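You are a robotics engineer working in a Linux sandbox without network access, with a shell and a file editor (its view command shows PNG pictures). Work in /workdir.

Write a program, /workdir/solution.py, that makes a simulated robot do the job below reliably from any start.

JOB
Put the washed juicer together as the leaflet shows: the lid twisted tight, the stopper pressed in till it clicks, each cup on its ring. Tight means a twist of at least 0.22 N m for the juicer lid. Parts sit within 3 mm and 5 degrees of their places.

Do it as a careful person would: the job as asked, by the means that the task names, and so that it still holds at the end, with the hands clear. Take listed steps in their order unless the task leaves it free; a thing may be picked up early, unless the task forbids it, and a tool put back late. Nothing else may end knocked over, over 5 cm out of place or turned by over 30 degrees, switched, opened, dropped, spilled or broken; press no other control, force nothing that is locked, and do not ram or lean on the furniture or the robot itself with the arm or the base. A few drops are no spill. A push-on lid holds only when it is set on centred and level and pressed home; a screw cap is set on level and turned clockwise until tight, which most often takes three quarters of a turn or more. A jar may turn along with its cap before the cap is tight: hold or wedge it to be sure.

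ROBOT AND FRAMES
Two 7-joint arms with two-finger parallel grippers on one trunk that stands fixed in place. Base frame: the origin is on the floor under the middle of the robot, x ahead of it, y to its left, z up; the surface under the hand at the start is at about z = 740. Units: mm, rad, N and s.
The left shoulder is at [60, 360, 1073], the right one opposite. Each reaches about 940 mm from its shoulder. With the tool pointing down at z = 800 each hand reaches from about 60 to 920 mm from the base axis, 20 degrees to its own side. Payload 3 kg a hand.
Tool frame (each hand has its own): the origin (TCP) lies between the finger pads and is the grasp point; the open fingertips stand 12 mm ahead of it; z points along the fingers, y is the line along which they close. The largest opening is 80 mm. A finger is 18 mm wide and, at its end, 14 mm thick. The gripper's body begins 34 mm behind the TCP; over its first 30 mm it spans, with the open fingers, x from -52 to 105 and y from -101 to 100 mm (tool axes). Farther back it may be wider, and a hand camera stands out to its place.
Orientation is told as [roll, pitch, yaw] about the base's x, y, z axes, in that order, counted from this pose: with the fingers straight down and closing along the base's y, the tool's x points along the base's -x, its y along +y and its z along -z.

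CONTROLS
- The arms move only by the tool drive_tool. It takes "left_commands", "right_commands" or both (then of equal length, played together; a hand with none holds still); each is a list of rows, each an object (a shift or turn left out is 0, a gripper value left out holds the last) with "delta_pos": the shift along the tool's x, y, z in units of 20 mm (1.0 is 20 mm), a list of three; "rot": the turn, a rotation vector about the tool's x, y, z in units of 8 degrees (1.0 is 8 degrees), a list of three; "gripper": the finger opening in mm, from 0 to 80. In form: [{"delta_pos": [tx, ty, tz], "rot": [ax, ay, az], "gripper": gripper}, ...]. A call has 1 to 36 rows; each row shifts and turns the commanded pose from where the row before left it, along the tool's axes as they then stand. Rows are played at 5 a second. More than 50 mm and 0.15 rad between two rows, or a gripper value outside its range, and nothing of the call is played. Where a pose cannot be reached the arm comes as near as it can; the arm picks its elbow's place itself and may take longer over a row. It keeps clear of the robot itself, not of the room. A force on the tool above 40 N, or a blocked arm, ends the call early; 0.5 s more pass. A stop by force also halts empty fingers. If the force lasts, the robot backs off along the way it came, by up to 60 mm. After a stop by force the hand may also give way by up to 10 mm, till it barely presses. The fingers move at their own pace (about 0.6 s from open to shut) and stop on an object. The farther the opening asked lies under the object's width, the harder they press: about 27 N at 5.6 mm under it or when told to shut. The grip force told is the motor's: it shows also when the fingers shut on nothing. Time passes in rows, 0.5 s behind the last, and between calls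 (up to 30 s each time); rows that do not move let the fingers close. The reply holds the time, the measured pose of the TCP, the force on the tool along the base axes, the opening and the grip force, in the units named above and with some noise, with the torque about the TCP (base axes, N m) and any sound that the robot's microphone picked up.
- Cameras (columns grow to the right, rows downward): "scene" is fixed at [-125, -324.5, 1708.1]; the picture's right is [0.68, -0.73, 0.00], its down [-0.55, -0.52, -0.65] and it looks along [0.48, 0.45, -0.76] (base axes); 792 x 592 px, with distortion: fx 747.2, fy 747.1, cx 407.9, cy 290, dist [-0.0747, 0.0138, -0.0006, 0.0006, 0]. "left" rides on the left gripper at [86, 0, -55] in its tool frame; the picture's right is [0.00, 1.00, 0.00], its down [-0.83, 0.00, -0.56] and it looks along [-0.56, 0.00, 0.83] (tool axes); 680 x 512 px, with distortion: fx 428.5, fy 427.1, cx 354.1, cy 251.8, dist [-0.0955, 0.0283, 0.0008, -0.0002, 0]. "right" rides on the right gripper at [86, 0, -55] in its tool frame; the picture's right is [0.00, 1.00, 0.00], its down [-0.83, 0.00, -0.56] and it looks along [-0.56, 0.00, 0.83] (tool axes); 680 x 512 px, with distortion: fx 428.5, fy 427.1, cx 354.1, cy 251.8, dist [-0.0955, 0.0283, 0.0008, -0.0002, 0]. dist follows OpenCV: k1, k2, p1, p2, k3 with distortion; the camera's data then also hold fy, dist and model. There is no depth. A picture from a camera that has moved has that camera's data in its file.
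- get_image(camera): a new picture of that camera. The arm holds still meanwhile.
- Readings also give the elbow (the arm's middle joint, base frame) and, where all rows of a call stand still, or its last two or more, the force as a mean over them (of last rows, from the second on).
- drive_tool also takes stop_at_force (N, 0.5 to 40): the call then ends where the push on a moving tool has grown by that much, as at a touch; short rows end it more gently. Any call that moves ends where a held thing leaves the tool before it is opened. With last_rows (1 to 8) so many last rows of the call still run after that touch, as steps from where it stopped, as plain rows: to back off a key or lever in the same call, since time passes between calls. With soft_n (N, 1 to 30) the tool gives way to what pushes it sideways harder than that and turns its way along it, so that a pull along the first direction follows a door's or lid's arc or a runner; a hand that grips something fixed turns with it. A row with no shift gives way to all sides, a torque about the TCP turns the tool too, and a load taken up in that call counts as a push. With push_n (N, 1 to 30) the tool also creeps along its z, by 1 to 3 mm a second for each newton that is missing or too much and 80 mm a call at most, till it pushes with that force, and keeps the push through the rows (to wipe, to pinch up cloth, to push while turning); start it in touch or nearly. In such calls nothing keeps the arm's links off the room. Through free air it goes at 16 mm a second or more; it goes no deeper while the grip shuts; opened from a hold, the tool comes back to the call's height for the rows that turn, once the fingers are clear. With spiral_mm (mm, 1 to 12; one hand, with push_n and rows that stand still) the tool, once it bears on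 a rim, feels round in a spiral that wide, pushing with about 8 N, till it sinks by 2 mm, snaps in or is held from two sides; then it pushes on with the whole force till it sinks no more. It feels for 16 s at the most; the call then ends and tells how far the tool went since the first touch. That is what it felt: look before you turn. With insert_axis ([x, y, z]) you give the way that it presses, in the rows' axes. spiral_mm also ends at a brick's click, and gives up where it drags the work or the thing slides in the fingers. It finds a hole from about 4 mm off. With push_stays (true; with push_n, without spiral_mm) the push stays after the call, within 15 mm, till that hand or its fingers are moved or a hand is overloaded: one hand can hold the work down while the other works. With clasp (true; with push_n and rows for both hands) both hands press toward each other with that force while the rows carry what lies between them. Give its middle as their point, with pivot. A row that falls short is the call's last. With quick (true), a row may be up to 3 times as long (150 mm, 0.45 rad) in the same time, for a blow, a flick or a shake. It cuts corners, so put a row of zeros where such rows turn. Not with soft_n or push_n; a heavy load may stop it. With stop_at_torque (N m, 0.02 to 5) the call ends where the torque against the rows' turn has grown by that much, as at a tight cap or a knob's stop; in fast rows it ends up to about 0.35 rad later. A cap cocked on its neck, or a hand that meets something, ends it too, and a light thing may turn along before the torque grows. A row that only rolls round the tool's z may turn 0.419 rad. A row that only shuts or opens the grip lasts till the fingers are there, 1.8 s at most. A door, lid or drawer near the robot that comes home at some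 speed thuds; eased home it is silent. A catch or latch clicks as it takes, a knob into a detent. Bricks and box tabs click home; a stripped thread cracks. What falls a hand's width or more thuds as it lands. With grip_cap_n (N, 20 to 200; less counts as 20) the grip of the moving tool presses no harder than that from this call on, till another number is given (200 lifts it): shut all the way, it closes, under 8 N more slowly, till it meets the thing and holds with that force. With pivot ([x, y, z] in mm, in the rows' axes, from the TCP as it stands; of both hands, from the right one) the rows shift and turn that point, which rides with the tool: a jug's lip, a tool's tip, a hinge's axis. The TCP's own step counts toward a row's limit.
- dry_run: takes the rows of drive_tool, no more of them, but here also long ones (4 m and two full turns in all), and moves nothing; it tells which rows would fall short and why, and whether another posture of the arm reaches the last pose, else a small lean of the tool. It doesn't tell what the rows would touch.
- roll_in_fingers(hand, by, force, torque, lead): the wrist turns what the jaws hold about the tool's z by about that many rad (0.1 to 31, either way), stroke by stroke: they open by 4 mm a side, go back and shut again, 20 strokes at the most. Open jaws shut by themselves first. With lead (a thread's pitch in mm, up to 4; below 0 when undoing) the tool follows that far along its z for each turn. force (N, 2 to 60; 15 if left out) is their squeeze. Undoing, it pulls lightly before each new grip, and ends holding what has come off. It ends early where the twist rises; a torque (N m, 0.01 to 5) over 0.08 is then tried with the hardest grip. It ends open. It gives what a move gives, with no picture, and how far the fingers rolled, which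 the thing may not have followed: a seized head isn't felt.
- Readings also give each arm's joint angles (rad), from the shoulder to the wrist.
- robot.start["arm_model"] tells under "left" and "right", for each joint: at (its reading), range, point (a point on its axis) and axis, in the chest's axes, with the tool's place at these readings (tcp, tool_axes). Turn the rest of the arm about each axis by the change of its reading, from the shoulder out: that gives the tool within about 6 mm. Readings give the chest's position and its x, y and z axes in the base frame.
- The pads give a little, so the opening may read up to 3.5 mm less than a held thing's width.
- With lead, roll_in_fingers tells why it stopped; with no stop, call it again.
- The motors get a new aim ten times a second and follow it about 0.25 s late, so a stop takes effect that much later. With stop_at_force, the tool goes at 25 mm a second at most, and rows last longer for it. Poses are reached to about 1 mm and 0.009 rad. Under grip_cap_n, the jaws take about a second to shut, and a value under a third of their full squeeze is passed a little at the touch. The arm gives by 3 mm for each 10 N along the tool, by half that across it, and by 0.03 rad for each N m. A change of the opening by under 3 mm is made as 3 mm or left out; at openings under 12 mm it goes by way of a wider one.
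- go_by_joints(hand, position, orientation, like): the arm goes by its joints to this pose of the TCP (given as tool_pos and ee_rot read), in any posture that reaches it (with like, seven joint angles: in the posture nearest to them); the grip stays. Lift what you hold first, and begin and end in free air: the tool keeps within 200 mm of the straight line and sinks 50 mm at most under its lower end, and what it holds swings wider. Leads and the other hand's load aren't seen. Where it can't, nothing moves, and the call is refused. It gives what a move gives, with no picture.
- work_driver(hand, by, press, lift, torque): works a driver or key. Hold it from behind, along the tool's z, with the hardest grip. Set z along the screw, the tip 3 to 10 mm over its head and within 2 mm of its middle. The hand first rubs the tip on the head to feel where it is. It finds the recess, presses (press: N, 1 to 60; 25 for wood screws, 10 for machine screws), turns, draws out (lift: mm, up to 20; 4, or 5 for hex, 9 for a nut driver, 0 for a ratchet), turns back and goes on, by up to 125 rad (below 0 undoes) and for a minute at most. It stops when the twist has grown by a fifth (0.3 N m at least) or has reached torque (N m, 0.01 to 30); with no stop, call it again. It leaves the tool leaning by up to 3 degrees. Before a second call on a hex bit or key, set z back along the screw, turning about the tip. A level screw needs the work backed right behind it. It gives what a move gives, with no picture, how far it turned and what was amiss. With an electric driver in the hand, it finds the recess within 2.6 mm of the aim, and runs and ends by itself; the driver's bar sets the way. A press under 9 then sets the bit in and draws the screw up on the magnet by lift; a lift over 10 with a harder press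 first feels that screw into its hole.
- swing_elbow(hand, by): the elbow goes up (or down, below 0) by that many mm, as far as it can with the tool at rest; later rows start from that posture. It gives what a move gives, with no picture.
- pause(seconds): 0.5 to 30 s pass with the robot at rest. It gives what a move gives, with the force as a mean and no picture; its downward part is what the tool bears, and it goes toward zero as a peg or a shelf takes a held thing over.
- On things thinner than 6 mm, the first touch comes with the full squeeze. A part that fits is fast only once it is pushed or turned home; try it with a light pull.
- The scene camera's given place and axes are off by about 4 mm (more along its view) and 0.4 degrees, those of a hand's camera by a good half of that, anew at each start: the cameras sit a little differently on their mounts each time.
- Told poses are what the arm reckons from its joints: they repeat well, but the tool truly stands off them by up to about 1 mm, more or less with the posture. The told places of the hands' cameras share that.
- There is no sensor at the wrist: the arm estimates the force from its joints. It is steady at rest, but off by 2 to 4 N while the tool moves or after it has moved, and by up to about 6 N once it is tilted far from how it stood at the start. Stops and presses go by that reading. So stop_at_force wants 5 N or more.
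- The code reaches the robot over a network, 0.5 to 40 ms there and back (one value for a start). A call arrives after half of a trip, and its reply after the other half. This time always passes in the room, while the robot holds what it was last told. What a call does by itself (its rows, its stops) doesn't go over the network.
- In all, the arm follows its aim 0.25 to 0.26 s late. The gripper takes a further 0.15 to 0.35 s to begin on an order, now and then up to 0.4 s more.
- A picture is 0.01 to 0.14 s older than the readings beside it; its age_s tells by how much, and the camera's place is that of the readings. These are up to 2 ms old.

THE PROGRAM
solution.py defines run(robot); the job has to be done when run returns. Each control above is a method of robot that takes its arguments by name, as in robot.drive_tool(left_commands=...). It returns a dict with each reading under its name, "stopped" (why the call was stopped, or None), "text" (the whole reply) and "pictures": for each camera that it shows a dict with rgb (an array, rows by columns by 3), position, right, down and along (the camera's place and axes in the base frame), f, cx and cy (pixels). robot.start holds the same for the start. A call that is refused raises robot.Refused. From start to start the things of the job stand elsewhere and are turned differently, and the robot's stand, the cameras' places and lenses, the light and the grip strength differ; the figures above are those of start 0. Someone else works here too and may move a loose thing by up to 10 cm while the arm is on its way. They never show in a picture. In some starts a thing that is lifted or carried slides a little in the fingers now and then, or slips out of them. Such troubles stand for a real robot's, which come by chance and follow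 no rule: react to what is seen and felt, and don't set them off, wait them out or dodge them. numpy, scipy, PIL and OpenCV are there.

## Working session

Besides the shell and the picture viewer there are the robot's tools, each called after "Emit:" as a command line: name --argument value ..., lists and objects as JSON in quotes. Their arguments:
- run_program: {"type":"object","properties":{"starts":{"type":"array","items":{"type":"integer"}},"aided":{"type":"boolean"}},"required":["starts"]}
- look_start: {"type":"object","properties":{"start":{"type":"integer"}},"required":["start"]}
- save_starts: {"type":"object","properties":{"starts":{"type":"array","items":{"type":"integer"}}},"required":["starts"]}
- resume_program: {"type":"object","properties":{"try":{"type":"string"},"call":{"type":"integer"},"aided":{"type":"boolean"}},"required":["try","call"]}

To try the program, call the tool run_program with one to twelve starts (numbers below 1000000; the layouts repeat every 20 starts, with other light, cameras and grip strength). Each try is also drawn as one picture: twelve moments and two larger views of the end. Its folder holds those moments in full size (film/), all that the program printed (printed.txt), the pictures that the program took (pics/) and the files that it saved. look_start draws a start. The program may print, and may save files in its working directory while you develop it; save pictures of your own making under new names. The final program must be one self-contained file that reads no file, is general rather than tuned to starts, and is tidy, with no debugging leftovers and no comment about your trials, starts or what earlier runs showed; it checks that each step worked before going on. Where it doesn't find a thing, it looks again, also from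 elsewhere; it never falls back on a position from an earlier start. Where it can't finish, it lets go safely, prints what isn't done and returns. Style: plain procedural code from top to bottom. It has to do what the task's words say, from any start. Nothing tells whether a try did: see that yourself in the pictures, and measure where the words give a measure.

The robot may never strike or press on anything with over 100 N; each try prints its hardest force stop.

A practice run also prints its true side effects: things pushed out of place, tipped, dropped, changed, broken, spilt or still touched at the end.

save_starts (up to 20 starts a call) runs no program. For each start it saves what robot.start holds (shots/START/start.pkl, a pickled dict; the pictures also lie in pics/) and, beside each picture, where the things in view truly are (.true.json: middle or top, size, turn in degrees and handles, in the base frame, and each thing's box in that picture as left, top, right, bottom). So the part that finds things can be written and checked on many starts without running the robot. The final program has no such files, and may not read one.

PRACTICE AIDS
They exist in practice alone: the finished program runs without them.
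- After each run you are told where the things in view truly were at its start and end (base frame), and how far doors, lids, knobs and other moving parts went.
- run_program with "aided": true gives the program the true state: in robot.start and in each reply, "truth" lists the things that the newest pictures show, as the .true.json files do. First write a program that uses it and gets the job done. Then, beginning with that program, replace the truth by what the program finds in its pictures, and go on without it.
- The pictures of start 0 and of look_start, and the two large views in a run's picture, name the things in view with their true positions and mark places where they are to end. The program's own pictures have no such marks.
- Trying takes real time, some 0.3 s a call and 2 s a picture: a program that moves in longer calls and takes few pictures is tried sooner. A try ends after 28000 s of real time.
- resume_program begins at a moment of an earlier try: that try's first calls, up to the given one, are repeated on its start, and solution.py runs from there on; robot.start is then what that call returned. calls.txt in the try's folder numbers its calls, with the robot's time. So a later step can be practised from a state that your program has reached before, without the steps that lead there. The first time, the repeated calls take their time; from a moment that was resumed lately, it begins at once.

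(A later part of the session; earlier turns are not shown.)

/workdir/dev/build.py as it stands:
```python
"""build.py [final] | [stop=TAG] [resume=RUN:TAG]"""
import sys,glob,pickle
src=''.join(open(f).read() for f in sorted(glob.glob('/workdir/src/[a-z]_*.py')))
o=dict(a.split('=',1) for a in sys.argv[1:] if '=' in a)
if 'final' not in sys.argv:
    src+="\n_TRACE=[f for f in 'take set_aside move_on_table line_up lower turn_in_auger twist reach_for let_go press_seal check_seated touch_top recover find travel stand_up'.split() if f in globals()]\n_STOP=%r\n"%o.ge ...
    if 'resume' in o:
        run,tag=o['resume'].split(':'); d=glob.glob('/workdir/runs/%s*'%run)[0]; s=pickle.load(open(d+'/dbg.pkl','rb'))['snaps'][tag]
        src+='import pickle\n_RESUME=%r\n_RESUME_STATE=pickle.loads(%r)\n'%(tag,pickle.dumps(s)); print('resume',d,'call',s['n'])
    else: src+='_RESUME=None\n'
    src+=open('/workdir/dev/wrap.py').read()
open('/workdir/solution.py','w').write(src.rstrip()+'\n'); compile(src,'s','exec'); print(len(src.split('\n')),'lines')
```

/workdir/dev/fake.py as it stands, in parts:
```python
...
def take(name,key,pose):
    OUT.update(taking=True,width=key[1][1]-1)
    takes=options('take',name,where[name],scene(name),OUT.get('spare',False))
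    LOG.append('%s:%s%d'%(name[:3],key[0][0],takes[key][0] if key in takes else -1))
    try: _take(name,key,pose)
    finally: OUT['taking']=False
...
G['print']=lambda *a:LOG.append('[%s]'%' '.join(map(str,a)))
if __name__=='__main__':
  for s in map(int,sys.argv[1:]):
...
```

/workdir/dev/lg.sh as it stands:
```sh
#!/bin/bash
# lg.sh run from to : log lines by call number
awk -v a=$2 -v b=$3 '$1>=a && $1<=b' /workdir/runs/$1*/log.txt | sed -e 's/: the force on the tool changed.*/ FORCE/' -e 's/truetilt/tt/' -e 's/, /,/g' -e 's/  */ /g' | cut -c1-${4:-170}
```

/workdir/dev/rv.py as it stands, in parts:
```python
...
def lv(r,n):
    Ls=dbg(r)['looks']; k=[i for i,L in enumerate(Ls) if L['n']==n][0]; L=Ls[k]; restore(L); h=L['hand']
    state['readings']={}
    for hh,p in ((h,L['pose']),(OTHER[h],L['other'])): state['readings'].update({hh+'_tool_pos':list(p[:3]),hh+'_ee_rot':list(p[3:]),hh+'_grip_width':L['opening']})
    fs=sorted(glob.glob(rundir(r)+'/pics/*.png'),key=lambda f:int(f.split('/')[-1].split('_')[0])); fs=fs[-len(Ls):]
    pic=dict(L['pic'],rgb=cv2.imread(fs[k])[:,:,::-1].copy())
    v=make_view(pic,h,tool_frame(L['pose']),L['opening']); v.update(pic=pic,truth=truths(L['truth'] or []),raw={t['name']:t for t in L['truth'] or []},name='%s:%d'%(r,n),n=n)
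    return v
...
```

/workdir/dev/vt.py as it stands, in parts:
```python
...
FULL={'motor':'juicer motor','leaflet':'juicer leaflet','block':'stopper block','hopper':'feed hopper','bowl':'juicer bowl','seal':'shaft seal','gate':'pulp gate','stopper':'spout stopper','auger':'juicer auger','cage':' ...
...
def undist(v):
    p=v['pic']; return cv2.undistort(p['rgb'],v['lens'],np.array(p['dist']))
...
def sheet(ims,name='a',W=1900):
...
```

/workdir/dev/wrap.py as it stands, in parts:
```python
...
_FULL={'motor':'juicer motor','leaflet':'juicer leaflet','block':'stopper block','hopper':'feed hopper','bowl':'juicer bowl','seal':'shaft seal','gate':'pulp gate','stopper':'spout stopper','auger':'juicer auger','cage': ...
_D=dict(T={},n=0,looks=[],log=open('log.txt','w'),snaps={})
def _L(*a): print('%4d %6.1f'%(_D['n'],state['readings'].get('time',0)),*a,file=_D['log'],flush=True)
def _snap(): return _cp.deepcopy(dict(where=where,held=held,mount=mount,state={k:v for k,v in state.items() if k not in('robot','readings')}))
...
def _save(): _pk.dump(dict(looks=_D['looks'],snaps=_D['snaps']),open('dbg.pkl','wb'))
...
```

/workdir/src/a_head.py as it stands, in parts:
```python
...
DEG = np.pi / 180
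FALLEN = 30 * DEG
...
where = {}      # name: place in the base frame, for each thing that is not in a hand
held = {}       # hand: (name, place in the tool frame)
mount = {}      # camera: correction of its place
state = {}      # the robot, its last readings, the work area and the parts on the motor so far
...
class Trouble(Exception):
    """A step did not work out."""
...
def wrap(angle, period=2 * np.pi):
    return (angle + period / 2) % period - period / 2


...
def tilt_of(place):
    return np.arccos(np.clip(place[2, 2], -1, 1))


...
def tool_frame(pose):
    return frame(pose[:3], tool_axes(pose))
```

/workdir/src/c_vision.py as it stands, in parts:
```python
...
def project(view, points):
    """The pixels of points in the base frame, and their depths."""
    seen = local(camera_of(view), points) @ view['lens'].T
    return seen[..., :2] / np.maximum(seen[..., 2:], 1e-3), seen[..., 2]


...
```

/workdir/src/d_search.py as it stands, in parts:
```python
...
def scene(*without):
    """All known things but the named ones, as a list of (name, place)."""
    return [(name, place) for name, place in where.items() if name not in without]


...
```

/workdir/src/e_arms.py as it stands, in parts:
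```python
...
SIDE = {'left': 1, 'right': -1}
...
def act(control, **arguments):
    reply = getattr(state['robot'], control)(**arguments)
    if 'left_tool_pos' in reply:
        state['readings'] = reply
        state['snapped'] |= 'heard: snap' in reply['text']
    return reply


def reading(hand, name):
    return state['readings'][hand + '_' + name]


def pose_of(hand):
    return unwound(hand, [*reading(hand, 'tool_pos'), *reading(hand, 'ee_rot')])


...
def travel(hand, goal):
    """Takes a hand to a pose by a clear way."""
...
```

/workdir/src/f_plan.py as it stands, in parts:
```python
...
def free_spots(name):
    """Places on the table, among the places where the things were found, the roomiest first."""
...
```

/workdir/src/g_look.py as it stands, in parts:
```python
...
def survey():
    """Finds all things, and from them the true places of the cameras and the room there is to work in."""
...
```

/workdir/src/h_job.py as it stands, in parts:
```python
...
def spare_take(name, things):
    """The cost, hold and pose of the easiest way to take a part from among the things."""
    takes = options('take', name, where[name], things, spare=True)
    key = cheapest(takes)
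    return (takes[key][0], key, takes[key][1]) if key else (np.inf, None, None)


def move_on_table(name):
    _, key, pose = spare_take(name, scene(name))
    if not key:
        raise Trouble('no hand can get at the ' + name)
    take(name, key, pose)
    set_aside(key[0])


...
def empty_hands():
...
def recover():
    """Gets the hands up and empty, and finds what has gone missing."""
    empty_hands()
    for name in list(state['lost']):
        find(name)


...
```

View /workdir/pics/a.png

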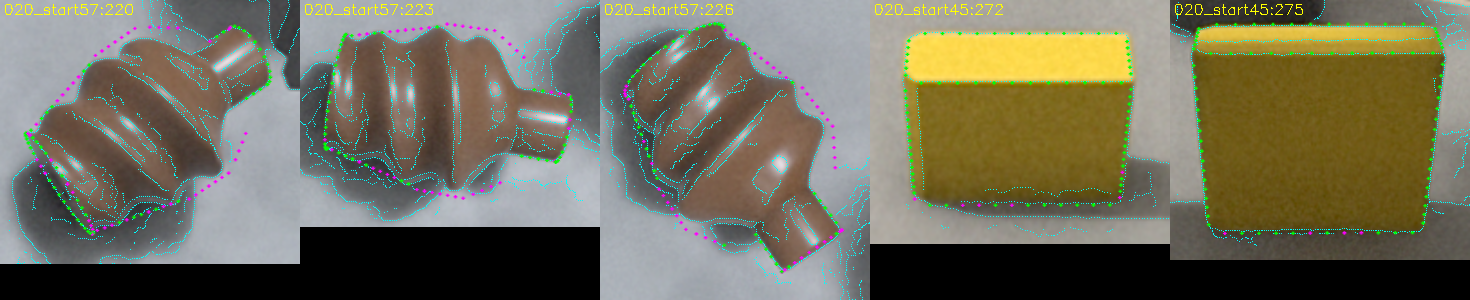

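```bash
cd /workdir && dev/lg.sh 020_start57 186 220 150 | head -60; grep -E '=====' runs/020_start57/log.txt
```

```text
 186 282.1 . l 2 [483.2,136.9,808.9] [0.1,0.2,-60.1] F [-0.9,0.7,0.1] Tz -0.07 w 3.4 29.1 j3 0.171 hardest press of base,trunk or arm so far: 40 N | s
 187 283.2 . l 3 [482.9,138.0,838.6] [0.1,0.2,-60.0] F [-1.6,1.7,-0.8] Tz -0.08 w 3.2 28.6 j3 0.199 hardest press of base,trunk or arm so far: 40 N | 
 187 283.2 travel left
 189 287.0 . l 15 [619.6,-5.4,992.7] [-0.3,-0.1,10.0] F [-0.3,1.5,-0.4] Tz -0.05 w 3.2 28.9 j3 0.19 hardest press of base,trunk or arm so far: 40 N | 
 189 287.0 line_up left strainer
 190 287.0 fit strainer q 0.66 moved [-0.5,0.6,0.7] yaw -0.0 tilt 0.5 ERR [-0.9,-0.4,0.5] yaw 0.0 tt 0 age 0
 190 287.0 fit bowl q 0.58 moved [0.0,-0.3,-0.0] yaw 0.2 tilt 0.0 ERR [-0.4,0.3,-0.0] yaw 0.4 tt 0 age 0
 191 288.1 . l 1 [620.3,-5.7,991.9] [0.4,0.5,10.5] F [-1.7,1.2,-1.7] Tz -0.02 w 3.2 29.1 j3 0.188 hardest press of base,trunk or arm so far: 40 N | st
 192 288.8 . l 1 [620.4,-5.7,992.8] [0.1,0.1,10.0] F [-0.7,1.1,-0.8] Tz -0.02 w 3.2 29.7 j3 0.19 hardest press of base,trunk or arm so far: 40 N | sto
 193 292.0 . l 13 [620.5,-5.8,928.7] [0.1,0.1,10.0] F [-1.7,-0.2,0.1] Tz -0.02 w 3.2 29.3 j3 0.178 hardest press of base,trunk or arm so far: 40 N | s
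 193 292.0 lower left strainer
 193 292.0 line_up left strainer
 194 292.0 fit strainer q 0.68 moved [0.1,0.3,0.0] yaw -0.0 tilt 0.3 ERR [-0.1,-0.4,0.3] yaw 0.0 tt 0 age 0
 194 292.0 fit bowl q 0.48 moved [-0.7,-0.1,0.1] yaw -0.5 tilt 0.0 ERR [-1.1,0.2,0.1] yaw -0.1 tt 0 age 0
 195 293.4 . l 1 [620.0,-5.5,929.1] [-0.2,0.5,10.5] F [0.2,0.0,-1.1] Tz -0.14 w 3.2 28.9 j3 0.182 hardest press of base,trunk or arm so far: 40 N | st
 196 294.2 . l 1 [619.2,-6.5,928.9] [-0.2,-0.1,10.1] F [-1.5,0.6,-1.7] Tz -0.14 w 3.2 28.7 j3 0.18 hardest press of base,trunk or arm so far: 40 N | s
 197 295.6 . l 4 [619.5,-5.7,920.7] [-0.2,0.1,10.2] F [-1.1,2.3,-0.3] Tz 0.03 w 3.2 28.7 j3 0.178 hardest press of base,trunk or arm so far: 40 N | st
 198 297.8 . l 7 [620.1,-6.3,907.7] [-0.3,0.6,10.2] F [-1.0,1.7,0.9] Tz 0.06 w 3.2 28.6 j3 0.178 hardest press of base,trunk or arm so far: 40 N | sto
 198 297.8 let_go left
 199 298.7 . l 1 [620.1,-6.3,907.7] [-0.3,0.6,10.2] F [-0.9,1.7,0.8] Tz 0.04 w 14.2 0.0 j3 0.178 hardest press of base,trunk or arm so far: 40 N | sto
 200 302.6 . l 6 [619.9,-6.3,992.0] [-0.3,0.6,10.2] F [0.0,1.6,-2.4] Tz -0.13 w 14.2 0.1 j3 0.19 hardest press of base,trunk or arm so far: 40 N | sto
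 200 302.6 check_seated left strainer
 201 302.6 fit bowl q 0.54 moved [0.7,0.2,-0.1] yaw 0.4 tilt 0.0 ERR [-0.4,0.4,-0.1] yaw 0.3 tt 0 age 0
 201 302.6 fit strainer q 0.68 moved [-0.6,-0.9,1.0] yaw 0.0 tilt 0.4 ERR [-0.6,-0.3,0.8] yaw 0.0 tt 0 age 0
 201 302.6 ===== put_on auger cpu 128
 201 302.6 take auger ('right',0,0,0)
 201 302.6 reach_for auger right
 201 302.6 travel left
 203 307.7 . l 19 [480.0,359.5,1260.6] [0.2,-0.1,0.1] F [-1.2,1.2,-0.9] Tz -0.06 w 14.2 0.0 j3 -0.061 hardest press of base,trunk or arm so far: 40 N 
 204 308.8 . r 1 [481.6,-360.4,1260.4] [-0.1,0.1,0.2] F [0.3,0.0,-0.4] Tz 0.05 w 44.5 0.0 j3 0.194 hardest press of base,trunk or arm so far: 40 N | s
 204 308.8 travel right
 206 312.8 . r 17 [437.0,-205.6,887.3] [-0.1,0.2,0.2] F [1.6,0.1,-0.5] Tz -0.18 w 44.5 0.0 j3 0.525 hardest press of base,trunk or arm so far: 40 N | 
 207 312.8 fit auger q 0.61 moved [-0.4,-0.4,-0.2] yaw 0.0 tilt 0.0 ERR [0.0,0.1,-0.2] yaw 0.0 tt 0 age 0
 208 314.9 . r 3 [436.8,-207.0,857.0] [0.3,-0.1,0.1] F [-0.7,0.5,0.2] Tz 0.05 w 44.5 0.0 j3 0.511 hardest press of base,trunk or arm so far: 40 N | st
 209 317.4 . r 10 [437.6,-207.3,812.0] [-0.2,0.2,-0.3] F [1.2,0.7,1.3] Tz 0.15 w 44.5 0.1 j3 0.394 hardest press of base,trunk or arm so far: 40 N | s
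 210 317.4 fit auger q 0.55 moved [0.6,-0.1,-0.1] yaw 0.0 tilt 0.0 ERR [0.6,-0.0,-0.1] yaw 0.0 tt 0 age 0
 211 319.0 . r 2 [437.3,-207.3,812.0] [-0.2,0.2,-0.3] F [0.6,0.5,1.3] Tz 0.12 w 21.4 29.7 j3 0.393 hardest press of base,trunk or arm so far: 40 N | s
 212 320.2 . r 3 [437.0,-206.8,841.2] [0.0,0.0,-0.1] F [1.9,1.5,-1.3] Tz 0.07 w 21.4 29.3 j3 0.48 hardest press of base,trunk or arm so far: 40 N | st
 212 320.2 travel right
 214 321.7 . r 13 [436.7,-207.3,959.2] [0.1,-0.2,-0.1] F [1.7,0.5,-1.5] Tz 0.06 w 0.0 20.8 j3 0.531 hardest press of base,trunk or arm so far: 40 N | 
 215 323.7 !!! travel the auger is not in the right hand
 215 323.7 recover
 216 326.6 . r 5 [436.2,-207.5,1019.2] [0.1,-0.2,-0.1] F [-0.5,-0.9,-0.8] Tz 0.04 w 0.0 20.7 j3 0.48 hardest press of base,trunk or arm so far: 40 N |
 216 326.6 find auger
 217 328.0 . r 1 [436.1,-207.5,1019.2] [0.1,-0.2,-0.1] F [-0.5,-0.9,-0.6] Tz 0.05 w 80.0 0.1 j3 0.48 hardest press of base,trunk or arm so far: 40 N |
 217 328.0 travel right
 219 330.6 . r 10 [424.1,-192.9,939.8] [0.0,22.1,-45.0] F [0.0,0.9,1.3] Tz 0.18 w 80.0 0.1 j3 0.487 hardest press of base,trunk or arm so far: 40 N | 
 220 330.6 travel right
   0    0.0 ===== survey cpu 1
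  52   53.0 ===== make_room bowl cpu 110
  52   53.0 ===== make_room seal cpu 111
  52   53.0 ===== make_room cage cpu 111
  52   53.0 ===== make_room strainer cpu 111
  52   53.0 ===== make_room auger cpu 112
  52   53.0 ===== make_room lid cpu 112
  52   53.0 ===== make_room gate cpu 112
  52   53.0 ===== make_room stopper cpu 113
  52   53.0 ===== make_room hopper cpu 113
  52   53.0 ===== make_room pusher cpu 113
  52   53.0 ===== make_room pulp cup cpu 113
  52   53.0 ===== make_room juice cup cpu 114
  52   53.0 ===== put_on bowl cpu 114
  78  121.6 ===== put_on seal cpu 116
 147  229.5 ===== put_on cage cpu 123
 176  269.2 ===== put_on strainer cpu 126
 201  302.6 ===== put_on auger cpu 128
 469  630.1 ===== park left cpu 177
 469  630.1 ===== park right cpu 177
```

```bash
cd /workdir && python dev/build.py "resume=020_start57:put_on auger" "stop=put_on lid"
```

```text
resume /workdir/runs/020_start57 call 201
1686 lines
```

Emit:
resume_program --try "020_start57" --call 216 --aided true

```text
start 57: the program ran to its end; ended at 1069 s after 532 calls; force stops 0; side effects: none; picture: runs/024_start57/film.png
truly, at the start (base frame, mm): juicer motor middle [626.0, -43.0, 803.0], turned 100.0 degrees; juicer bowl middle [691.0, 247.0, 765.0], turned -84.0 degrees; shaft seal middle [508.0, 333.0, 746.0], turned -140.0 degrees; sweeper cage middle [559.0, 217.0, 767.0], turned 86.0 degrees; juice strainer middle [450.0, 119.0, 772.0], turned -86.0 degrees; juicer auger middle [437.0, -207.0, 777.0], turned 110.0 degrees; feed hopper middle [861.0, -362.0, 762.0], turned 70.0 degrees; food pusher middle [412.0, -5.0, 784.0], turned -86.0 degrees; pulp gate middle [418.0, -103.0, 756.0], turned -102.0 degrees; juice cup middle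 [573.0, 447.0, 778.0], turned -120.0 degrees; pulp cup middle [454.0, -382.0, 778.0], turned 178.0 degrees; juicer lid middle [591.0, -349.0, 787.0], turned -6.0 degrees; spout stopper middle [437.0, 218.0, 752.0], turned -64.0 degrees; stopper block middle [485.0, 0.0, 749.0], turned -90.0 degrees; juicer leaflet middle [907.0, -4.0, 873.0], turned -83.0 degrees
truly, at the end (base frame, mm): juicer motor middle [626.0, -43.0, 803.0], turned 100.0 degrees; juicer bowl middle [630.0, -45.0, 860.0], turned 100.0 degrees; sweeper cage middle [626.0, -44.0, 866.0], turned 124.0 degrees; juice strainer middle [626.0, -43.0, 871.0], turned -16.0 degrees; juicer auger middle [626.0, -43.0, 885.0], turned 101.0 degrees; feed hopper middle [861.0, -362.0, 762.0], turned 70.0 degrees; food pusher middle [412.0, -5.0, 784.0], turned -86.0 degrees; pulp gate middle [418.0, -103.0, 756.0], turned -102.0 degrees; juice cup middle [573.0, 447.0, 778.0], turned -120.0 degrees; pulp cup middle [454.0, -382.0, 778.0], turned 178.0 degrees; juicer lid middle [591.0, -349.0, 787.0], turned -6.0 degrees; spout stopper middle [437.0, 218.0, 752.0], turned -64.0 degrees
Trouble: the auger is not where it was
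Trouble: the auger is not to be seen
Trouble: the auger is not to be seen
Trouble: the auger is not to be seen
Trouble: the auger is not to be seen
Trouble: the auger is not to be seen
Trouble: the auger is not to be seen
Trouble: the auger is not to be seen
Not done: auger, lid, gate, stopper, hopper, pusher, pulp cup, juice cup
calls 733 looks 155 cpu 192
```

```bash
cd /workdir; grep -vE '\. [lr] |travel' runs/024_start57/log.txt | cut -c1-200 | head -20; head -3 runs/024_start57/calls.txt; sed -n '208,220p' runs/020_start57/calls.txt | cut -c1-150; wc -l runs/024_start57/calls.txt
```

```text
 201  328.4 ===== put_on auger cpu 1
 201  328.4 take auger ('right', (66, 22, 6, 0), 0, 0, 0)
 201  328.4 reach_for auger right
 207  334.5    fit auger q 0.02 moved [0.5, -0.1, 0.0] yaw 0.0 tilt 0.0 ERR [-188.2, -163.6, -108.0] yaw 0.0 truetilt 0 age 0
 207  334.5 !!! reach_for the auger is not where it was
 207  334.5 !!! take the auger is not where it was
 207  334.5 recover
 208  337.8 find auger
 218  346.9    search auger q 0.07 [580.0, -311.4] ERR [-46.0, -268.4, -108.0] yaw 0.0 truetilt 0 age 0
 218  346.9    fallen auger q 0.13 tilt 122 ERR [-191.3, -311.0, -113.7] yaw 0.0 truetilt 0 age 0 spots [[267.0, -140.0], [295.0, -152.0], [319.0, -172.0], [431.0, -332.0]] cpu 7
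 271  409.2    search auger q 0.03 [985.9, 358.3] ERR [359.9, 401.3, -108.0] yaw 0.0 truetilt 0 age 0
 271  409.2    fallen auger q 0.30 tilt 80 ERR [50.5, -79.0, -116.7] yaw 0.0 truetilt 0 age 0 spots [[646.0, 64.0], [634.0, 92.0], [682.0, -140.0], [606.0, 104.0]] cpu 9
 283  436.6    search auger q 0.01 [651.4, -149.0] ERR [25.4, -106.0, -108.2] yaw 0.0 truetilt 0 age 0
 283  436.6    fallen auger q 0.09 tilt 120 ERR [55.1, -63.1, -114.7] yaw 0.0 truetilt 0 age 0 spots [[676.0, -122.0]] cpu 2
 283  436.6 !!! find the auger is not to be seen
 283  436.6 !!! recover the auger is not to be seen
 283  436.6 recover
 284  441.5 find auger
 293  451.5    search auger q 0.06 [403.7, -49.4] ERR [-222.3, -6.4, -108.1] yaw 0.0 truetilt 0 age 0
 293  451.5    fallen auger q 0.07 tilt 80 ERR [-351.3, -78.1, -116.8] yaw 0.0 truetilt 0 age 0 spots [[267.0, -140.0], [299.0, -148.0], [319.0, -172.0], [323.0, -204.0]] cpu 6
1 0.1 s dry_run
2 2.9 s drive_tool
3 2.9 s dry_run
208 314.9 s drive_tool
209 317.4 s drive_tool
210 317.5 s get_image
211 319.0 s drive_tool
212 320.2 s drive_tool
213 320.2 s dry_run
214 321.7 s drive_tool
215 323.7 s pause
216 326.6 s drive_tool
217 328.0 s drive_tool
218 328.1 s dry_run
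219 330.6 s drive_tool
220 330.7 s get_image
748 runs/024_start57/calls.txt
```

```bash
cd /workdir && for r in runs/01[6-9]* runs/020*; do echo $r; grep -E -B2 'is not in the' $r/log.txt | grep -E '\. [lr] |is not in' | grep -v recover | sed -E 's/F \[.*\] Tz \S+//; s/j3.*stopped: /  /' | cut -c1-150; done | head -70
```

```text
runs/016_start20
runs/016_start28
  86  126.6      . l 2 [478.3, 172.6, 757.5] [-0.2, -0.3, -45.4]  w 33.6 4.6 j3 0.414 
  87  127.7      . l 3 [478.4, 172.9, 787.8] [0.1, 0.2, -44.8]  w 34.5 0.4 j3 0.508 
  87  127.7 !!! take the seal is not in the left hand
runs/017_start21
 167  225.7      . l 2 [481.9, 371.2, 808.4] [0.2, -0.1, 60.3]  w 3.0 39.7 j3 0.288 
 168  226.9      . l 3 [482.6, 371.3, 839.4] [-0.2, 0.3, 60.3]  w 0.0 0.1 j3 0.358 
 169  228.9 !!! take the strainer is not in the left hand
runs/017_start23
 340  455.6      . r 23 [354.7, -70.7, 966.6] [-0.9, -14.4, 214.6]  w 0.0 28.9 j3 0.967 heard: thud | stopped in row 17 (right hand): the held thing l
 341  457.7 !!! travel the gate is not in the right hand
 341  457.7 !!! set_aside the gate is not in the right hand
runs/017_start28
runs/018_start28
runs/019_start28
runs/020_start40
runs/020_start42
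  67   99.0      . l 13 [705.1, 176.6, 935.8] [0.2, -0.2, 14.4]  w 0.0 24.8 j3 0.288 heard: thud | stopped in row 9 (left hand): the held thing left t
  68  101.0 !!! travel the bowl is not in the left hand
  89  129.8      . l 2 [685.0, 312.5, 780.9] [0.0, -0.2, -23.9]  w 3.1 31.9 j3 0.358 
  90  131.1      . l 3 [684.7, 312.9, 808.2] [0.3, -0.1, -23.8]  w 0.0 23.3 j3 0.377 stopped in row 3 (left hand): the held thing left the tool; the c
  91  133.1 !!! take the bowl is not in the left hand
 112  159.5      . l 2 [688.1, 314.9, 778.4] [-0.2, 0.3, -23.3]  w 3.1 32.1 j3 0.499 
 113  160.8      . l 3 [687.7, 314.2, 808.9] [0.1, -0.3, -23.2]  w 0.0 25.3 j3 0.527 stopped in row 3 (left hand): the held thing left the tool; the c
 114  162.8 !!! take the bowl is not in the left hand
 275  369.1      . l 11 [492.2, -33.9, 942.4] [0.0, 0.1, -0.2]  w 0.0 23.1 j3 0.876 stopped in row 4 (left hand): the held thing left the tool; the co
 276  371.1 !!! travel the auger is not in the left hand
runs/020_start44
runs/020_start45
runs/020_start52
runs/020_start57
 214  321.7      . r 13 [436.7, -207.3, 959.2] [0.1, -0.2, -0.1]  w 0.0 20.8 j3 0.531 hardest press of base, trunk or arm so far: 40 N | stops so far:
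 215  323.7 !!! travel the auger is not in the right hand
```

```bash
cd /workdir/dev && cat > drill.py <<'EOF'

# ================= practice: drop parts on purpose, and stand them up again
def _drop(name,h,pitch,R):
    _,key,pose=spare_take(name,scene(name))
    if not key: raise Trouble('no take')
    take(name,key,pose); hand=key[0]
    spots=[s for s in free_spots(name) if SIDE[hand]*s[1]>-150 and s[0]>400][:6]; spot=spots[R.integers(len(spots))]
    goal=np.array([*spot[:2],pose[2]+h,0,pose[4]-np.sign(pose[4]+1e-3)*pitch*DEG,R.uniform(-0.7,0.7)])
    travel(hand,goal)
    act('drive_tool',**{hand+'_commands':[{'gripper':min(reading(hand,'grip_width')+25,80)},{},{},{}]})
    name,inside=held.pop(hand); state['lost'][name]=(tool_frame(pose_of(hand))@inside)[:3,3]
def _stand(name):
    recover(); t=_D['T'][_FULL[name]]
    if name not in _OUT: _OUT[name]='landed %s tilt %s'%(t['centre'],t['tilt'])
    for _ in range(4):
        if tilt_of(where[name])<FALLEN: return
        move_on_table(name)
    raise Trouble('still lies')
_OUT={}
def _try(step,*a):
    _D['snaps']['%s %s'%(step.__name__,a[0] if a else '')]=dict(_snap(),n=_D['n']); _L('=====',step.__name__,*a[:3])
    for attempt in range(_TRIES):
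        try:
            if attempt: empty_hands()
            step(*a); _save(); return attempt+1
        except (Trouble,state['robot'].Refused) as e: print('  T:',e)
    _save(); return 0
_TRIES=3
def _run0(robot):
    state.update(robot=robot, readings=robot.start, area=(470, -470, 900), built=['motor'], failed=[], blocked=[], lost={}, snapped=False)
    if _RESUME:
        s=_RESUME_STATE; where.update(s['where']); held.update(s['held']); mount.update(s['mount']); state.update(s['state']); state.setdefault('blocked',[]); act('pause',seconds=0.5)
    else: survey()
    R=np.random.default_rng(_SEED)
    for item in _DRILL:
        name,h,pitch=item.split('/'); n0=_D['n']; _OUT.pop(name,None)
        if h!='-':
            if name not in where: continue
            _try(_drop,name,float(h),float(pitch),R)
        ok=_try(_stand,name); t=_D['T'][_FULL[name]]
        print(item,_OUT.get(name),'-> tries',ok,'end',t['centre'],'tilt',t['tilt'],'calls',n0,_D['n'])
        state['lost'].clear()
        try: empty_hands()
        except Trouble as e: print('  T:',e)
EOF
python - <<'EOF'
s=open('/workdir/dev/build.py').read()
s=s.replace("""    src+=open('/workdir/dev/wrap.py').read()
""","""    src+=open('/workdir/dev/wrap.py').read()
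    if 'drill' in o: src+='_DRILL=%r\\n_SEED=%d\\n'%(o['drill'].split(','),int(o.get('seed',0)))+open('/workdir/dev/drill.py').read()
""")
open('/workdir/dev/build.py','w').write(s)
EOF
cd .. && python dev/build.py "resume=020_start57:make_room bowl" "drill=auger/100/30,gate/120/20,stopper/100/20,pusher/100/25,strainer/100/35"
```

```text
resume /workdir/runs/020_start57 call 52
1732 lines
```

Emit:
resume_program --try "020_start57" --call 52 --aided true

```text
start 57: the program ran to its end; ended at 1442 s after 933 calls; force stops 0; side effects: none; picture: runs/025_start57/film.png
truly, at the start (base frame, mm): juicer motor middle [626.0, -43.0, 803.0], turned 100.0 degrees; juicer bowl middle [691.0, 247.0, 765.0], turned -84.0 degrees; shaft seal middle [508.0, 333.0, 746.0], turned -140.0 degrees; sweeper cage middle [559.0, 217.0, 767.0], turned 86.0 degrees; juice strainer middle [450.0, 119.0, 772.0], turned -86.0 degrees; juicer auger middle [437.0, -207.0, 777.0], turned 110.0 degrees; feed hopper middle [861.0, -362.0, 762.0], turned 70.0 degrees; food pusher middle [412.0, -5.0, 784.0], turned -86.0 degrees; pulp gate middle [418.0, -103.0, 756.0], turned -102.0 degrees; juice cup middle [573.0, 447.0, 778.0], turned -120.0 degrees; pulp cup middle [454.0, -382.0, 778.0], turned 178.0 degrees; juicer lid middle [591.0, -349.0, 787.0], turned -6.0 degrees; spout stopper middle [437.0, 218.0, 752.0], turned -64.0 degrees; stopper block middle [485.0, 0.0, 749.0], turned -90.0 degrees; juicer leaflet middle [907.0, -4.0, 873.0], turned -83.0 degrees
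truly, at the end (base frame, mm): juicer motor middle [626.0, -43.0, 803.0], turned 100.0 degrees; juicer bowl middle [691.0, 247.0, 765.0], turned -84.0 degrees; shaft seal middle [508.0, 333.0, 746.0], turned -140.0 degrees; sweeper cage middle [567.0, 223.0, 767.0], turned 91.0 degrees; juice strainer middle [515.0, -204.0, 772.0], turned -159.0 degrees; juicer auger middle [410.0, -251.0, 767.0], turned 124.0 degrees; feed hopper middle [861.0, -362.0, 762.0], turned 70.0 degrees; food pusher middle [602.0, -147.0, 770.0], turned -70.0 degrees; pulp gate middle [438.0, -157.0, 756.0], turned 166.0 degrees; juice cup middle [573.0, 447.0, 778.0], turned -120.0 degrees; pulp cup middle [454.0, -382.0, 778.0], turned 178.0 degrees; juicer lid middle [591.0, -349.0, 787.0], turned -6.0 degrees; spout stopper middle [714.0, -257.0, 751.0], turned 90.0 degrees; stopper block middle [485.0, 0.0, 749.0], turned -90.0 degrees
  T: no clear way for the right hand
  T: no clear way for the right hand
  T: no clear way for the right hand
auger/100/30 landed [410.0, -251.0, 767.0] tilt 78 -> tries 0 end [410.0, -251.0, 767.0] tilt 78 calls 53 153
  T: the gate is not as wide as it should be
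  T: the gate is not as wide as it should be
gate/120/20 landed [448.0, -122.0, 745.0] tilt 90 -> tries 3 end [438.0, -157.0, 756.0] tilt 180 calls 153 291
  T: still lies
  T: still lies
  T: still lies
stopper/100/20 landed [435.0, -106.0, 751.0] tilt 90 -> tries 0 end [714.0, -257.0, 751.0] tilt 90 calls 292 829
  T: no clear way for the left hand
  T: no hand can get at the pusher
  T: no hand can get at the pusher
  T: no hand can get at the pusher
pusher/100/25 landed [602.0, -147.0, 770.0] tilt 81 -> tries 0 end [602.0, -147.0, 770.0] tilt 81 calls 830 887
  T: the strainer is not where it was
strainer/100/35 landed [454.0, 176.0, 774.0] tilt 76 -> tries 2 end [515.0, -204.0, 772.0] tilt 0 calls 887 984
calls 985 looks 185 cpu 247
```

```bash
cd /workdir; grep -vE '\. [lr] |travel|reach_for' runs/025_start57/log.txt | awk '$1<420' | sed -e 's/truetilt/tt/' -e 's/, /,/g' -e 's/  */ /g' | cut -c1-170
```

```text
 53 54.1 ===== _drop auger 100.0 30.0
 53 54.1 take auger ('right',(66,22,6,0),10,0,0)
 58 60.6 fit auger q 0.51 moved [-1.1,-0.3,0.0] yaw 0.0 tilt 0.0 ERR [-0.8,0.1,0.0] yaw 0.0 tt 0 age 0
 61 65.1 fit auger q 0.55 moved [1.2,0.0,0.0] yaw 0.0 tilt 0.0 ERR [0.5,0.2,0.0] yaw 0.0 tt 0 age 0
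 68 74.9 ===== _stand auger
 68 74.9 recover
 69 77.8 find auger
 79 86.7 search auger q 0.20 [424.4,-234.3] ERR [14.4,16.7,10.3] yaw 0.0 tt 78 age 0
 79 86.7 fallen auger q 0.40 tilt 78 ERR [-0.5,0.1,0.7] yaw 0.0 tt 78 age 0 spots [[417.0,-244.0],[393.0,-264.0],[445.0,-232.0],[429.0,-272.0]] cpu 5
 132 148.6 search auger q 0.17 [426.8,-236.3] ERR [16.8,14.7,10.1] yaw 0.0 tt 78 age 0
 132 148.6 fallen auger q 0.45 tilt 78 ERR [-0.4,0.1,-0.3] yaw 0.0 tt 78 age 0 spots [[418.0,-244.0],[394.0,-264.0],[422.0,-276.0],[390.0,-232.0]] cpu 8
 142 174.4 search auger q 0.12 [391.8,-248.9] ERR [-18.2,2.1,9.8] yaw 0.0 tt 78 age 0
 142 174.4 fallen auger q 0.44 tilt 79 ERR [-1.1,-0.4,1.2] yaw 0.0 tt 78 age 0 spots [[410.0,-251.0]] cpu 2
 142 174.4 move_on_table auger
 142 174.4 take auger ('right',(68,22,7,0),55,0,0)
 143 177.6 !!! take no clear way for the right hand
 143 177.6 !!! move_on_table no clear way for the right hand
 144 180.6 recover
 145 183.6 move_on_table auger
 145 183.6 take auger ('right',(68,22,7,0),50,0,0)
 145 183.6 !!! take no clear way for the right hand
 145 183.6 !!! move_on_table no clear way for the right hand
 146 186.7 recover
 147 189.6 move_on_table auger
 147 189.6 take auger ('right',(68,22,7,0),-55,0,0)
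 148 189.6 dry run refused right [[399.1,-260.2,898.5,0.0,0.4,0.8],[378.4,-275.3,898.5,0.0,0.4,0.8],[378.4,-275.3,898.5,0.0,0.4,3.8],[357.6,-290.4,898.5,0.0,0.4,3.8],[357
 149 189.6 dry run refused right [[399.1,-260.2,898.5,0.0,0.4,0.8],[378.4,-275.3,898.5,0.0,0.4,0.8],[378.4,-275.3,898.5,0.0,0.4,3.8],[357.6,-290.4,898.5,0.0,0.4,3.8],[357
 150 189.6 dry run refused right [[399.1,-260.2,898.5,0.0,0.4,0.8],[480.0,-200.0,898.5,0.0,0.4,0.8],[480.0,-200.0,898.5,0.0,0.4,3.8],[357.6,-290.4,898.5,0.0,0.4,3.8],[357
 151 189.6 dry run refused right [[399.1,-260.2,898.5,0.0,0.4,0.8],[480.0,-200.0,898.5,0.0,0.4,0.8],[480.0,-200.0,898.5,0.0,0.4,3.8],[357.6,-290.4,898.5,0.0,0.4,3.8],[357
 152 189.6 dry run refused right [[399.1,-260.2,868.5,0.0,0.4,0.8],[480.0,-200.0,868.5,0.0,0.4,0.8],[480.0,-200.0,868.5,0.0,0.4,3.8],[357.6,-290.4,868.5,0.0,0.4,3.8],[357
 153 189.6 dry run refused right [[399.1,-260.2,868.5,0.0,0.4,0.8],[480.0,-200.0,868.5,0.0,0.4,0.8],[480.0,-200.0,868.5,0.0,0.4,3.8],[357.6,-290.4,868.5,0.0,0.4,3.8],[357
 153 189.6 !!! take no clear way for the right hand
 153 189.6 !!! move_on_table no clear way for the right hand
 153 189.6 ===== _drop gate 120.0 20.0
 153 189.6 take gate ('right',(26.3,27,9,0),10,0,0)
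 158 195.5 fit gate q 0.83 moved [-0.7,-0.3,-0.2] yaw -0.7 tilt 0.0 ERR [-0.8,0.1,-0.2] yaw 0.1 tt 0 age 0
 161 199.8 fit gate q 0.80 moved [0.1,0.0,0.0] yaw 0.4 tilt 0.0 ERR [-0.7,0.2,0.0] yaw 0.5 tt 0 age 0
 168 210.6 ===== _stand gate
 168 210.6 recover
 169 213.6 find gate
 179 221.7 search gate q 0.17 [437.6,-116.5] ERR [-10.4,5.5,10.9] yaw -5.8 tt 90 age 0
 179 221.7 fallen gate q 0.68 tilt 89 ERR [-0.8,0.4,-0.3] yaw 37.8 tt 90 age 0 spots [[438.0,-121.0],[454.0,-125.0],[450.0,-109.0],[442.0,-137.0]] cpu 6
 189 239.4 search gate q 0.19 [436.7,-114.3] ERR [-11.3,7.7,11.1] yaw 7.7 tt 90 age 0
 189 239.4 fallen gate q 0.74 tilt 92 ERR [-0.2,-0.3,0.0] yaw 21.2 tt 90 age 0 spots [[447.0,-122.0]] cpu 3
 189 239.4 move_on_table gate
 189 239.4 take gate ('left',(20,27,18,0),85,0,0)
 198 258.4 fit gate q 0.79 moved [-0.1,0.4,-0.4] yaw 1.0 tilt 90.7 ERR [-0.3,0.1,-0.1] yaw 22.2 tt 90 age 0
 201 263.7 fit gate q 0.78 moved [-0.3,0.1,0.0] yaw -44.2 tilt 90.5 ERR [-0.6,0.1,-0.1] yaw -22.0 tt 90 age 0
 204 267.6 !!! take the gate is not as wide as it should be
 204 267.6 !!! move_on_table the gate is not as wide as it should be
 205 270.5 recover
 206 273.5 find gate
 218 290.1 search gate q 0.20 [436.6,-114.2] ERR [-11.4,7.8,10.1] yaw -1.3 tt 90 age 0
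 218 290.1 fallen gate q 0.71 tilt 89 ERR [-0.8,-0.2,-0.1] yaw 31.7 tt 90 age 0 spots [[440.0,-119.0],[456.0,-123.0],[444.0,-135.0],[452.0,-107.0]] cpu 7
 228 308.8 search gate q 0.17 [436.1,-116.3] ERR [-11.9,5.7,10.9] yaw 6.3 tt 90 age 0
 228 308.8 fallen gate q 0.78 tilt 91 ERR [-0.5,-0.3,1.5] yaw 37.3 tt 90 age 0 spots [[447.0,-122.0]] cpu 3
 228 308.8 move_on_table gate
 228 308.8 take gate ('left',(20,27,18,0),90,0,0)
 234 325.2 fit gate q 0.77 moved [-0.0,0.1,-0.9] yaw -13.0 tilt 90.9 ERR [-0.6,-0.2,0.7] yaw 24.3 tt 90 age 0
 237 329.6 fit gate q 0.75 moved [-0.5,0.1,-0.6] yaw -31.2 tilt 90.5 ERR [-1.1,-0.1,0.3] yaw -6.9 tt 90 age 0
 241 334.4 !!! take the gate is not as wide as it should be
 241 334.4 !!! move_on_table the gate is not as wide as it should be
 242 338.1 recover
 243 341.1 find gate
 256 359.4 search gate q 0.23 [435.6,-115.3] ERR [-12.4,6.7,10.2] yaw -0.8 tt 90 age 0
 256 359.4 fallen gate q 0.71 tilt 89 ERR [-1.0,0.1,0.2] yaw 38.9 tt 90 age 0 spots [[443.0,-116.0],[443.0,-132.0],[459.0,-120.0],[427.0,-120.0]] cpu 10
 267 382.9 search gate q 0.16 [445.9,-127.3] ERR [-2.1,-5.3,10.8] yaw -0.5 tt 90 age 0
 267 382.9 fallen gate q 0.74 tilt 88 ERR [-0.9,0.0,0.6] yaw 20.5 tt 90 age 0 spots [[447.0,-122.0]] cpu 2
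 267 382.9 move_on_table gate
 267 382.9 take gate ('right',(20,27,18,0),60,0,0)
 272 392.9 fit gate q 0.82 moved [0.3,-0.3,0.6] yaw -4.9 tilt 88.4 ERR [-0.6,-0.3,1.0] yaw 15.6 tt 90 age 0
 275 397.2 fit gate q 0.75 moved [-0.7,0.0,-0.2] yaw -6.5 tilt 89.9 ERR [-1.4,-0.2,0.3] yaw 9.1 tt 90 age 0
 279 401.8 set_aside right
 283 411.7 fit gate q 0.77 moved [0.4,0.4,-0.1] yaw -0.8 tilt 0.3 ERR [0.7,0.1,-1.0] yaw -0.0 tt 179 age 0
 288 418.4 let_go right
 291 421.7 fit gate q 0.76 moved [-0.1,0.2,-0.2] yaw 0.5 tilt 0.0 ERR [-0.4,0.4,-0.2] yaw -0.5 tt 180 age 0
 292 424.9 ===== _drop stopper 100.0 20.0
 292 424.9 take stopper ('left',(16.8,22,8.5,0),10,0,0)
 299 436.1 fit stopper q 0.62 moved [-0.4,0.1,0.0] yaw 0.0 tilt 0.0 ERR [0.2,0.5,0.0] yaw 0.0 tt 0 age 0
 302 440.6 fit stopper q 0.75 moved [0.4,0.1,0.6] yaw 0.0 tilt 0.0 ERR [0.6,0.5,0.6] yaw 0.0 tt 0 age 0
 307 448.9 ===== _stand stopper
 307 448.9 recover
 308 451.9 find stopper
 321 469.0 search stopper q 0.25 [430.5,-97.5] ERR [-4.5,8.5,0.5] yaw 0.0 tt 90 age 0
 321 469.0 fallen stopper q 0.57 tilt 89 ERR [-0.4,0.2,0.1] yaw 0.0 tt 90 age 0 spots [[433.0,-105.0],[441.0,-113.0],[441.0,-97.0],[425.0,-97.0]] cpu 6
 331 487.4 search stopper q 0.21 [430.5,-103.7] ERR [-4.5,2.3,1.2] yaw 0.0 tt 90 age 0
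 331 487.4 fallen stopper q 0.60 tilt 90 ERR [-0.3,0.4,0.2] yaw 0.0 tt 90 age 0 spots [[435.0,-106.0]] cpu 2
 331 487.4 move_on_table stopper
 331 487.4 take stopper ('right',(2.5,11.6,9,0),-75,0,0)
 335 494.8 fit stopper q 0.62 moved [-0.4,0.1,-0.2] yaw -180.0 tilt 89.0 ERR [-0.7,0.5,0.2] yaw 0.0 tt 90 age 0
 338 499.3 fit stopper q 0.66 moved [-0.2,0.1,-0.1] yaw 179.8 tilt 90.8 ERR [-0.9,0.6,-0.2] yaw 0.0 tt 90 age 0
 342 503.7 set_aside right
 350 516.5 let_go right
 352 519.9 find stopper
 362 529.9 search stopper q 0.26 [715.1,-257.3] ERR [1.1,-0.3,-0.2] yaw 0.0 tt 90 age 0
 362 529.9 fallen stopper q 0.64 tilt 88 ERR [0.6,-0.2,0.1] yaw 0.0 tt 90 age 0 spots [[719.0,-255.0],[711.0,-263.0],[727.0,-263.0],[707.0,-251.0]] cpu 7
 372 549.2 search stopper q 0.22 [713.5,-256.6] ERR [-0.5,0.4,0.9] yaw 0.0 tt 90 age 0
 372 549.2 fallen stopper q 0.68 tilt 88 ERR [0.7,0.0,-0.2] yaw 0.0 tt 90 age 0 spots [[715.0,-257.0]] cpu 2
 372 549.2 move_on_table stopper
 372 549.2 take stopper ('right',(16.8,22,8.5,0),-75,0,0)
 376 556.1 fit stopper q 0.63 moved [0.0,-0.1,0.2] yaw -0.0 tilt 88.2 ERR [0.7,0.1,-0.1] yaw 0.0 tt 90 age 0
 379 560.4 fit stopper q 0.71 moved [0.2,0.1,0.5] yaw -177.5 tilt 90.4 ERR [0.9,0.2,-0.0] yaw 0.0 tt 90 age 0
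 383 565.0 set_aside right
 390 574.2 let_go right
 392 577.6 find stopper
 402 586.6 search stopper q 0.22 [715.8,-256.0] ERR [0.8,0.0,-0.0] yaw 0.0 tt 90 age 0
 402 586.6 fallen stopper q 0.64 tilt 88 ERR [0.1,-0.2,0.2] yaw 0.0 tt 90 age 0 spots [[719.0,-255.0],[707.0,-255.0],[727.0,-263.0],[727.0,-247.0]] cpu 8
 412 606.2 search stopper q 0.21 [714.6,-256.3] ERR [-0.4,-0.3,0.6] yaw 0.0 tt 90 age 0
 412 606.2 fallen stopper q 0.70 tilt 87 ERR [0.6,-0.4,-0.2] yaw 0.0 tt 90 age 0 spots [[715.0,-256.0]] cpu 1
 412 606.2 move_on_table stopper
 412 606.2 take stopper ('right',(16.8,22,8.5,0),-75,0,0)
 416 612.5 fit stopper q 0.63 moved [-0.3,0.2,0.6] yaw 0.0 tilt 88.1 ERR [0.3,-0.2,0.3] yaw 0.0 tt 90 age 0
 419 616.8 fit stopper q 0.74 moved [0.3,0.0,0.1] yaw 179.0 tilt 90.4 ERR [0.7,-0.1,-0.1] yaw 0.0 tt 90 age 0
```

```bash
cd /workdir && grep -vE '\. [lr] |travel|reach_for' runs/025_start57/log.txt | awk '$1>828' | sed -e 's/truetilt/tt/' -e 's/, /,/g' -e 's/  */ /g' | cut -c1-150; cd dev; cat > t15.py <<'EOF'
from rv import *
def crop(v,p,half,size=380):
    px,d=project(v,np.array(p,float)); r=int(half*v['lens'][0,0]/d); im=(255*(undist(v)/255.)**0.75).astype(np.uint8)[:,:,::-1]
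    im=cv2.getRectSubPix(im,(2*r,2*r),tuple(map(float,px))); im=cv2.resize(im,(size,size),interpolation=cv2.INTER_CUBIC)[::-1,::-1].copy(); cv2.putText(im,v['name'],(3,14),0,0.5,(0,0,255),1); return im
if __name__=='__main__':
    r,name,half=sys.argv[1],sys.argv[2],float(sys.argv[3]); ims=[]
    for n in sys.argv[4:]:
        v=lv(r,int(n)); ims.append(crop(v,v['raw'][FULL[name]]['centre'],half))
    sheet(ims,W=1560)
EOF
python t15.py 025 gate 26 158 161 183 186 198 272 275 291
```

```text
 829 1179.8 search stopper q 0.23 [713.5,-256.6] ERR [-0.5,0.4,0.6] yaw 0.0 tt 90 age 0
 829 1179.8 fallen stopper q 0.70 tilt 88 ERR [0.7,0.2,-0.2] yaw 0.0 tt 90 age 0 spots [[714.0,-257.0]] cpu 1
 830 1184.5 ===== _drop pusher 100.0 25.0
 830 1184.5 take pusher ('left',(76,28,6,0),0,0,0)
 837 1196.3 fit pusher q 0.66 moved [-0.2,-0.3,0.1] yaw 0.0 tilt 0.0 ERR [0.1,0.2,0.1] yaw 0.0 tt 0 age 0
 840 1201.4 fit pusher q 0.63 moved [-0.7,0.1,0.6] yaw 0.0 tilt 0.0 ERR [-0.6,0.3,0.6] yaw 0.0 tt 0 age 0
 845 1208.5 set_aside left
 849 1212.1 fit pusher q 0.57 moved [0.6,0.4,0.9] yaw 0.0 tilt 0.5 ERR [-0.9,0.1,0.9] yaw 0.0 tt 0 age 0
 853 1218.0 let_go left
 856 1221.4 fit pusher q 0.58 moved [-0.2,0.0,0.4] yaw 0.0 tilt 0.0 ERR [-0.4,-0.4,0.4] yaw 0.0 tt 0 age 0
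 856 1221.4 take pusher ('right',(76,28,6,0),0,0,0)
 863 1234.2 fit pusher q 0.61 moved [0.5,0.2,-0.2] yaw 0.0 tilt 0.0 ERR [0.1,-0.2,-0.2] yaw 0.0 tt 0 age 0
 866 1239.5 fit pusher q 0.60 moved [-0.6,0.1,0.4] yaw 0.0 tilt 0.0 ERR [-0.5,-0.2,0.4] yaw 0.0 tt 0 age 0
 873 1248.8 ===== _stand pusher
 873 1248.8 recover
 874 1251.8 find pusher
 884 1261.6 search pusher q 0.10 [572.2,-140.0] ERR [-29.8,7.0,13.9] yaw 0.0 tt 81 age 0
 884 1261.6 fallen pusher q 0.45 tilt 83 ERR [2.3,-1.3,-0.4] yaw 0.0 tt 81 age 0 spots [[639.0,-141.0],[603.0,-141.0],[671.0,-129.0],[571.0,-129.0]] c
 884 1261.6 move_on_table pusher
 884 1261.6 !!! move_on_table no hand can get at the pusher
 885 1276.8 recover
 886 1279.8 move_on_table pusher
 886 1279.8 !!! move_on_table no hand can get at the pusher
 887 1282.8 recover
 887 1282.8 move_on_table pusher
 887 1282.8 !!! move_on_table no hand can get at the pusher
 887 1282.8 ===== _drop strainer 100.0 35.0
 887 1282.8 take strainer ('left',(59.5,3,9,37.8),10,-1,0)
 894 1292.5 fit strainer q 0.82 moved [-0.6,-0.2,0.9] yaw 0.0 tilt 0.0 ERR [-0.4,-0.3,0.7] yaw 0.0 tt 0 age 0
 897 1296.9 fit strainer q 0.69 moved [0.2,-0.2,0.7] yaw 0.0 tilt 0.0 ERR [-0.1,-0.5,0.5] yaw 0.0 tt 0 age 0
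 904 1306.0 ===== _stand strainer
 904 1306.0 recover
 905 1309.1 find strainer
 915 1319.2 search strainer q 0.16 [445.8,179.3] ERR [-8.2,3.3,-2.6] yaw 0.0 tt 76 age 0
 915 1319.2 fallen strainer q 0.49 tilt 77 ERR [0.4,0.5,-0.6] yaw 0.0 tt 76 age 0 spots [[445.0,188.0],[461.0,220.0],[621.0,60.0],[429.0,156.0]] cpu 7
 925 1336.6 search strainer q 0.17 [445.4,183.3] ERR [-8.6,7.3,-2.3] yaw 0.0 tt 76 age 0
 925 1336.6 fallen strainer q 0.53 tilt 76 ERR [-0.2,0.2,0.4] yaw 0.0 tt 76 age 0 spots [[454.0,176.0]] cpu 2
 925 1336.6 move_on_table strainer
 925 1336.6 take strainer ('right',(59.5,3,9,37.8),-50,1,0)
 933 1354.7 fit strainer q 0.61 moved [-0.4,0.1,-0.5] yaw 0.0 tilt 76.6 ERR [-0.6,0.3,-0.1] yaw 0.0 tt 76 age 0
 936 1359.2 fit strainer q 0.20 moved [0.9,-1.8,1.9] yaw -0.0 tilt 77.0 ERR [0.4,-1.3,1.6] yaw 0.0 tt 76 age 0
 936 1359.2 !!! take the strainer is not where it was
 936 1359.2 !!! move_on_table the strainer is not where it was
 937 1362.5 recover
 938 1365.4 find strainer
 950 1382.8 search strainer q 0.14 [446.4,176.8] ERR [-5.6,5.8,-1.5] yaw 0.0 tt 76 age 0
 950 1382.8 fallen strainer q 0.46 tilt 77 ERR [0.8,0.3,-0.0] yaw 0.0 tt 76 age 0 spots [[448.0,186.0],[648.0,58.0],[312.0,146.0],[612.0,62.0]] cpu 4
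 960 1397.3 search strainer q 0.15 [441.8,176.7] ERR [-10.2,5.7,-1.9] yaw 0.0 tt 76 age 0
 960 1397.3 fallen strainer q 0.53 tilt 77 ERR [0.5,0.4,1.0] yaw 0.0 tt 76 age 0 spots [[453.0,171.0]] cpu 3
 960 1397.3 move_on_table strainer
 960 1397.3 take strainer ('right',(59.5,3,9,37.8),-45,1,0)
 966 1413.5 fit strainer q 0.59 moved [-0.8,-0.3,-0.5] yaw 0.0 tilt 76.6 ERR [-0.2,0.1,0.5] yaw 0.0 tt 76 age 0
 969 1417.9 fit strainer q 0.26 moved [1.7,-1.1,2.3] yaw -0.0 tilt 77.3 ERR [1.4,-0.9,2.4] yaw 0.0 tt 76 age 0
 972 1421.6 set_aside right
 976 1428.9 fit strainer q 0.65 moved [0.9,0.5,1.0] yaw 0.1 tilt 5.9 ERR [-2.0,-2.1,-0.7] yaw 0.0 tt 7 age 0
 981 1435.5 let_go right
 984 1439.0 fit strainer q 0.70 moved [2.1,2.4,0.4] yaw 0.0 tilt 0.0 ERR [-0.6,-0.4,0.1] yaw 0.0 tt 0 age 0
```

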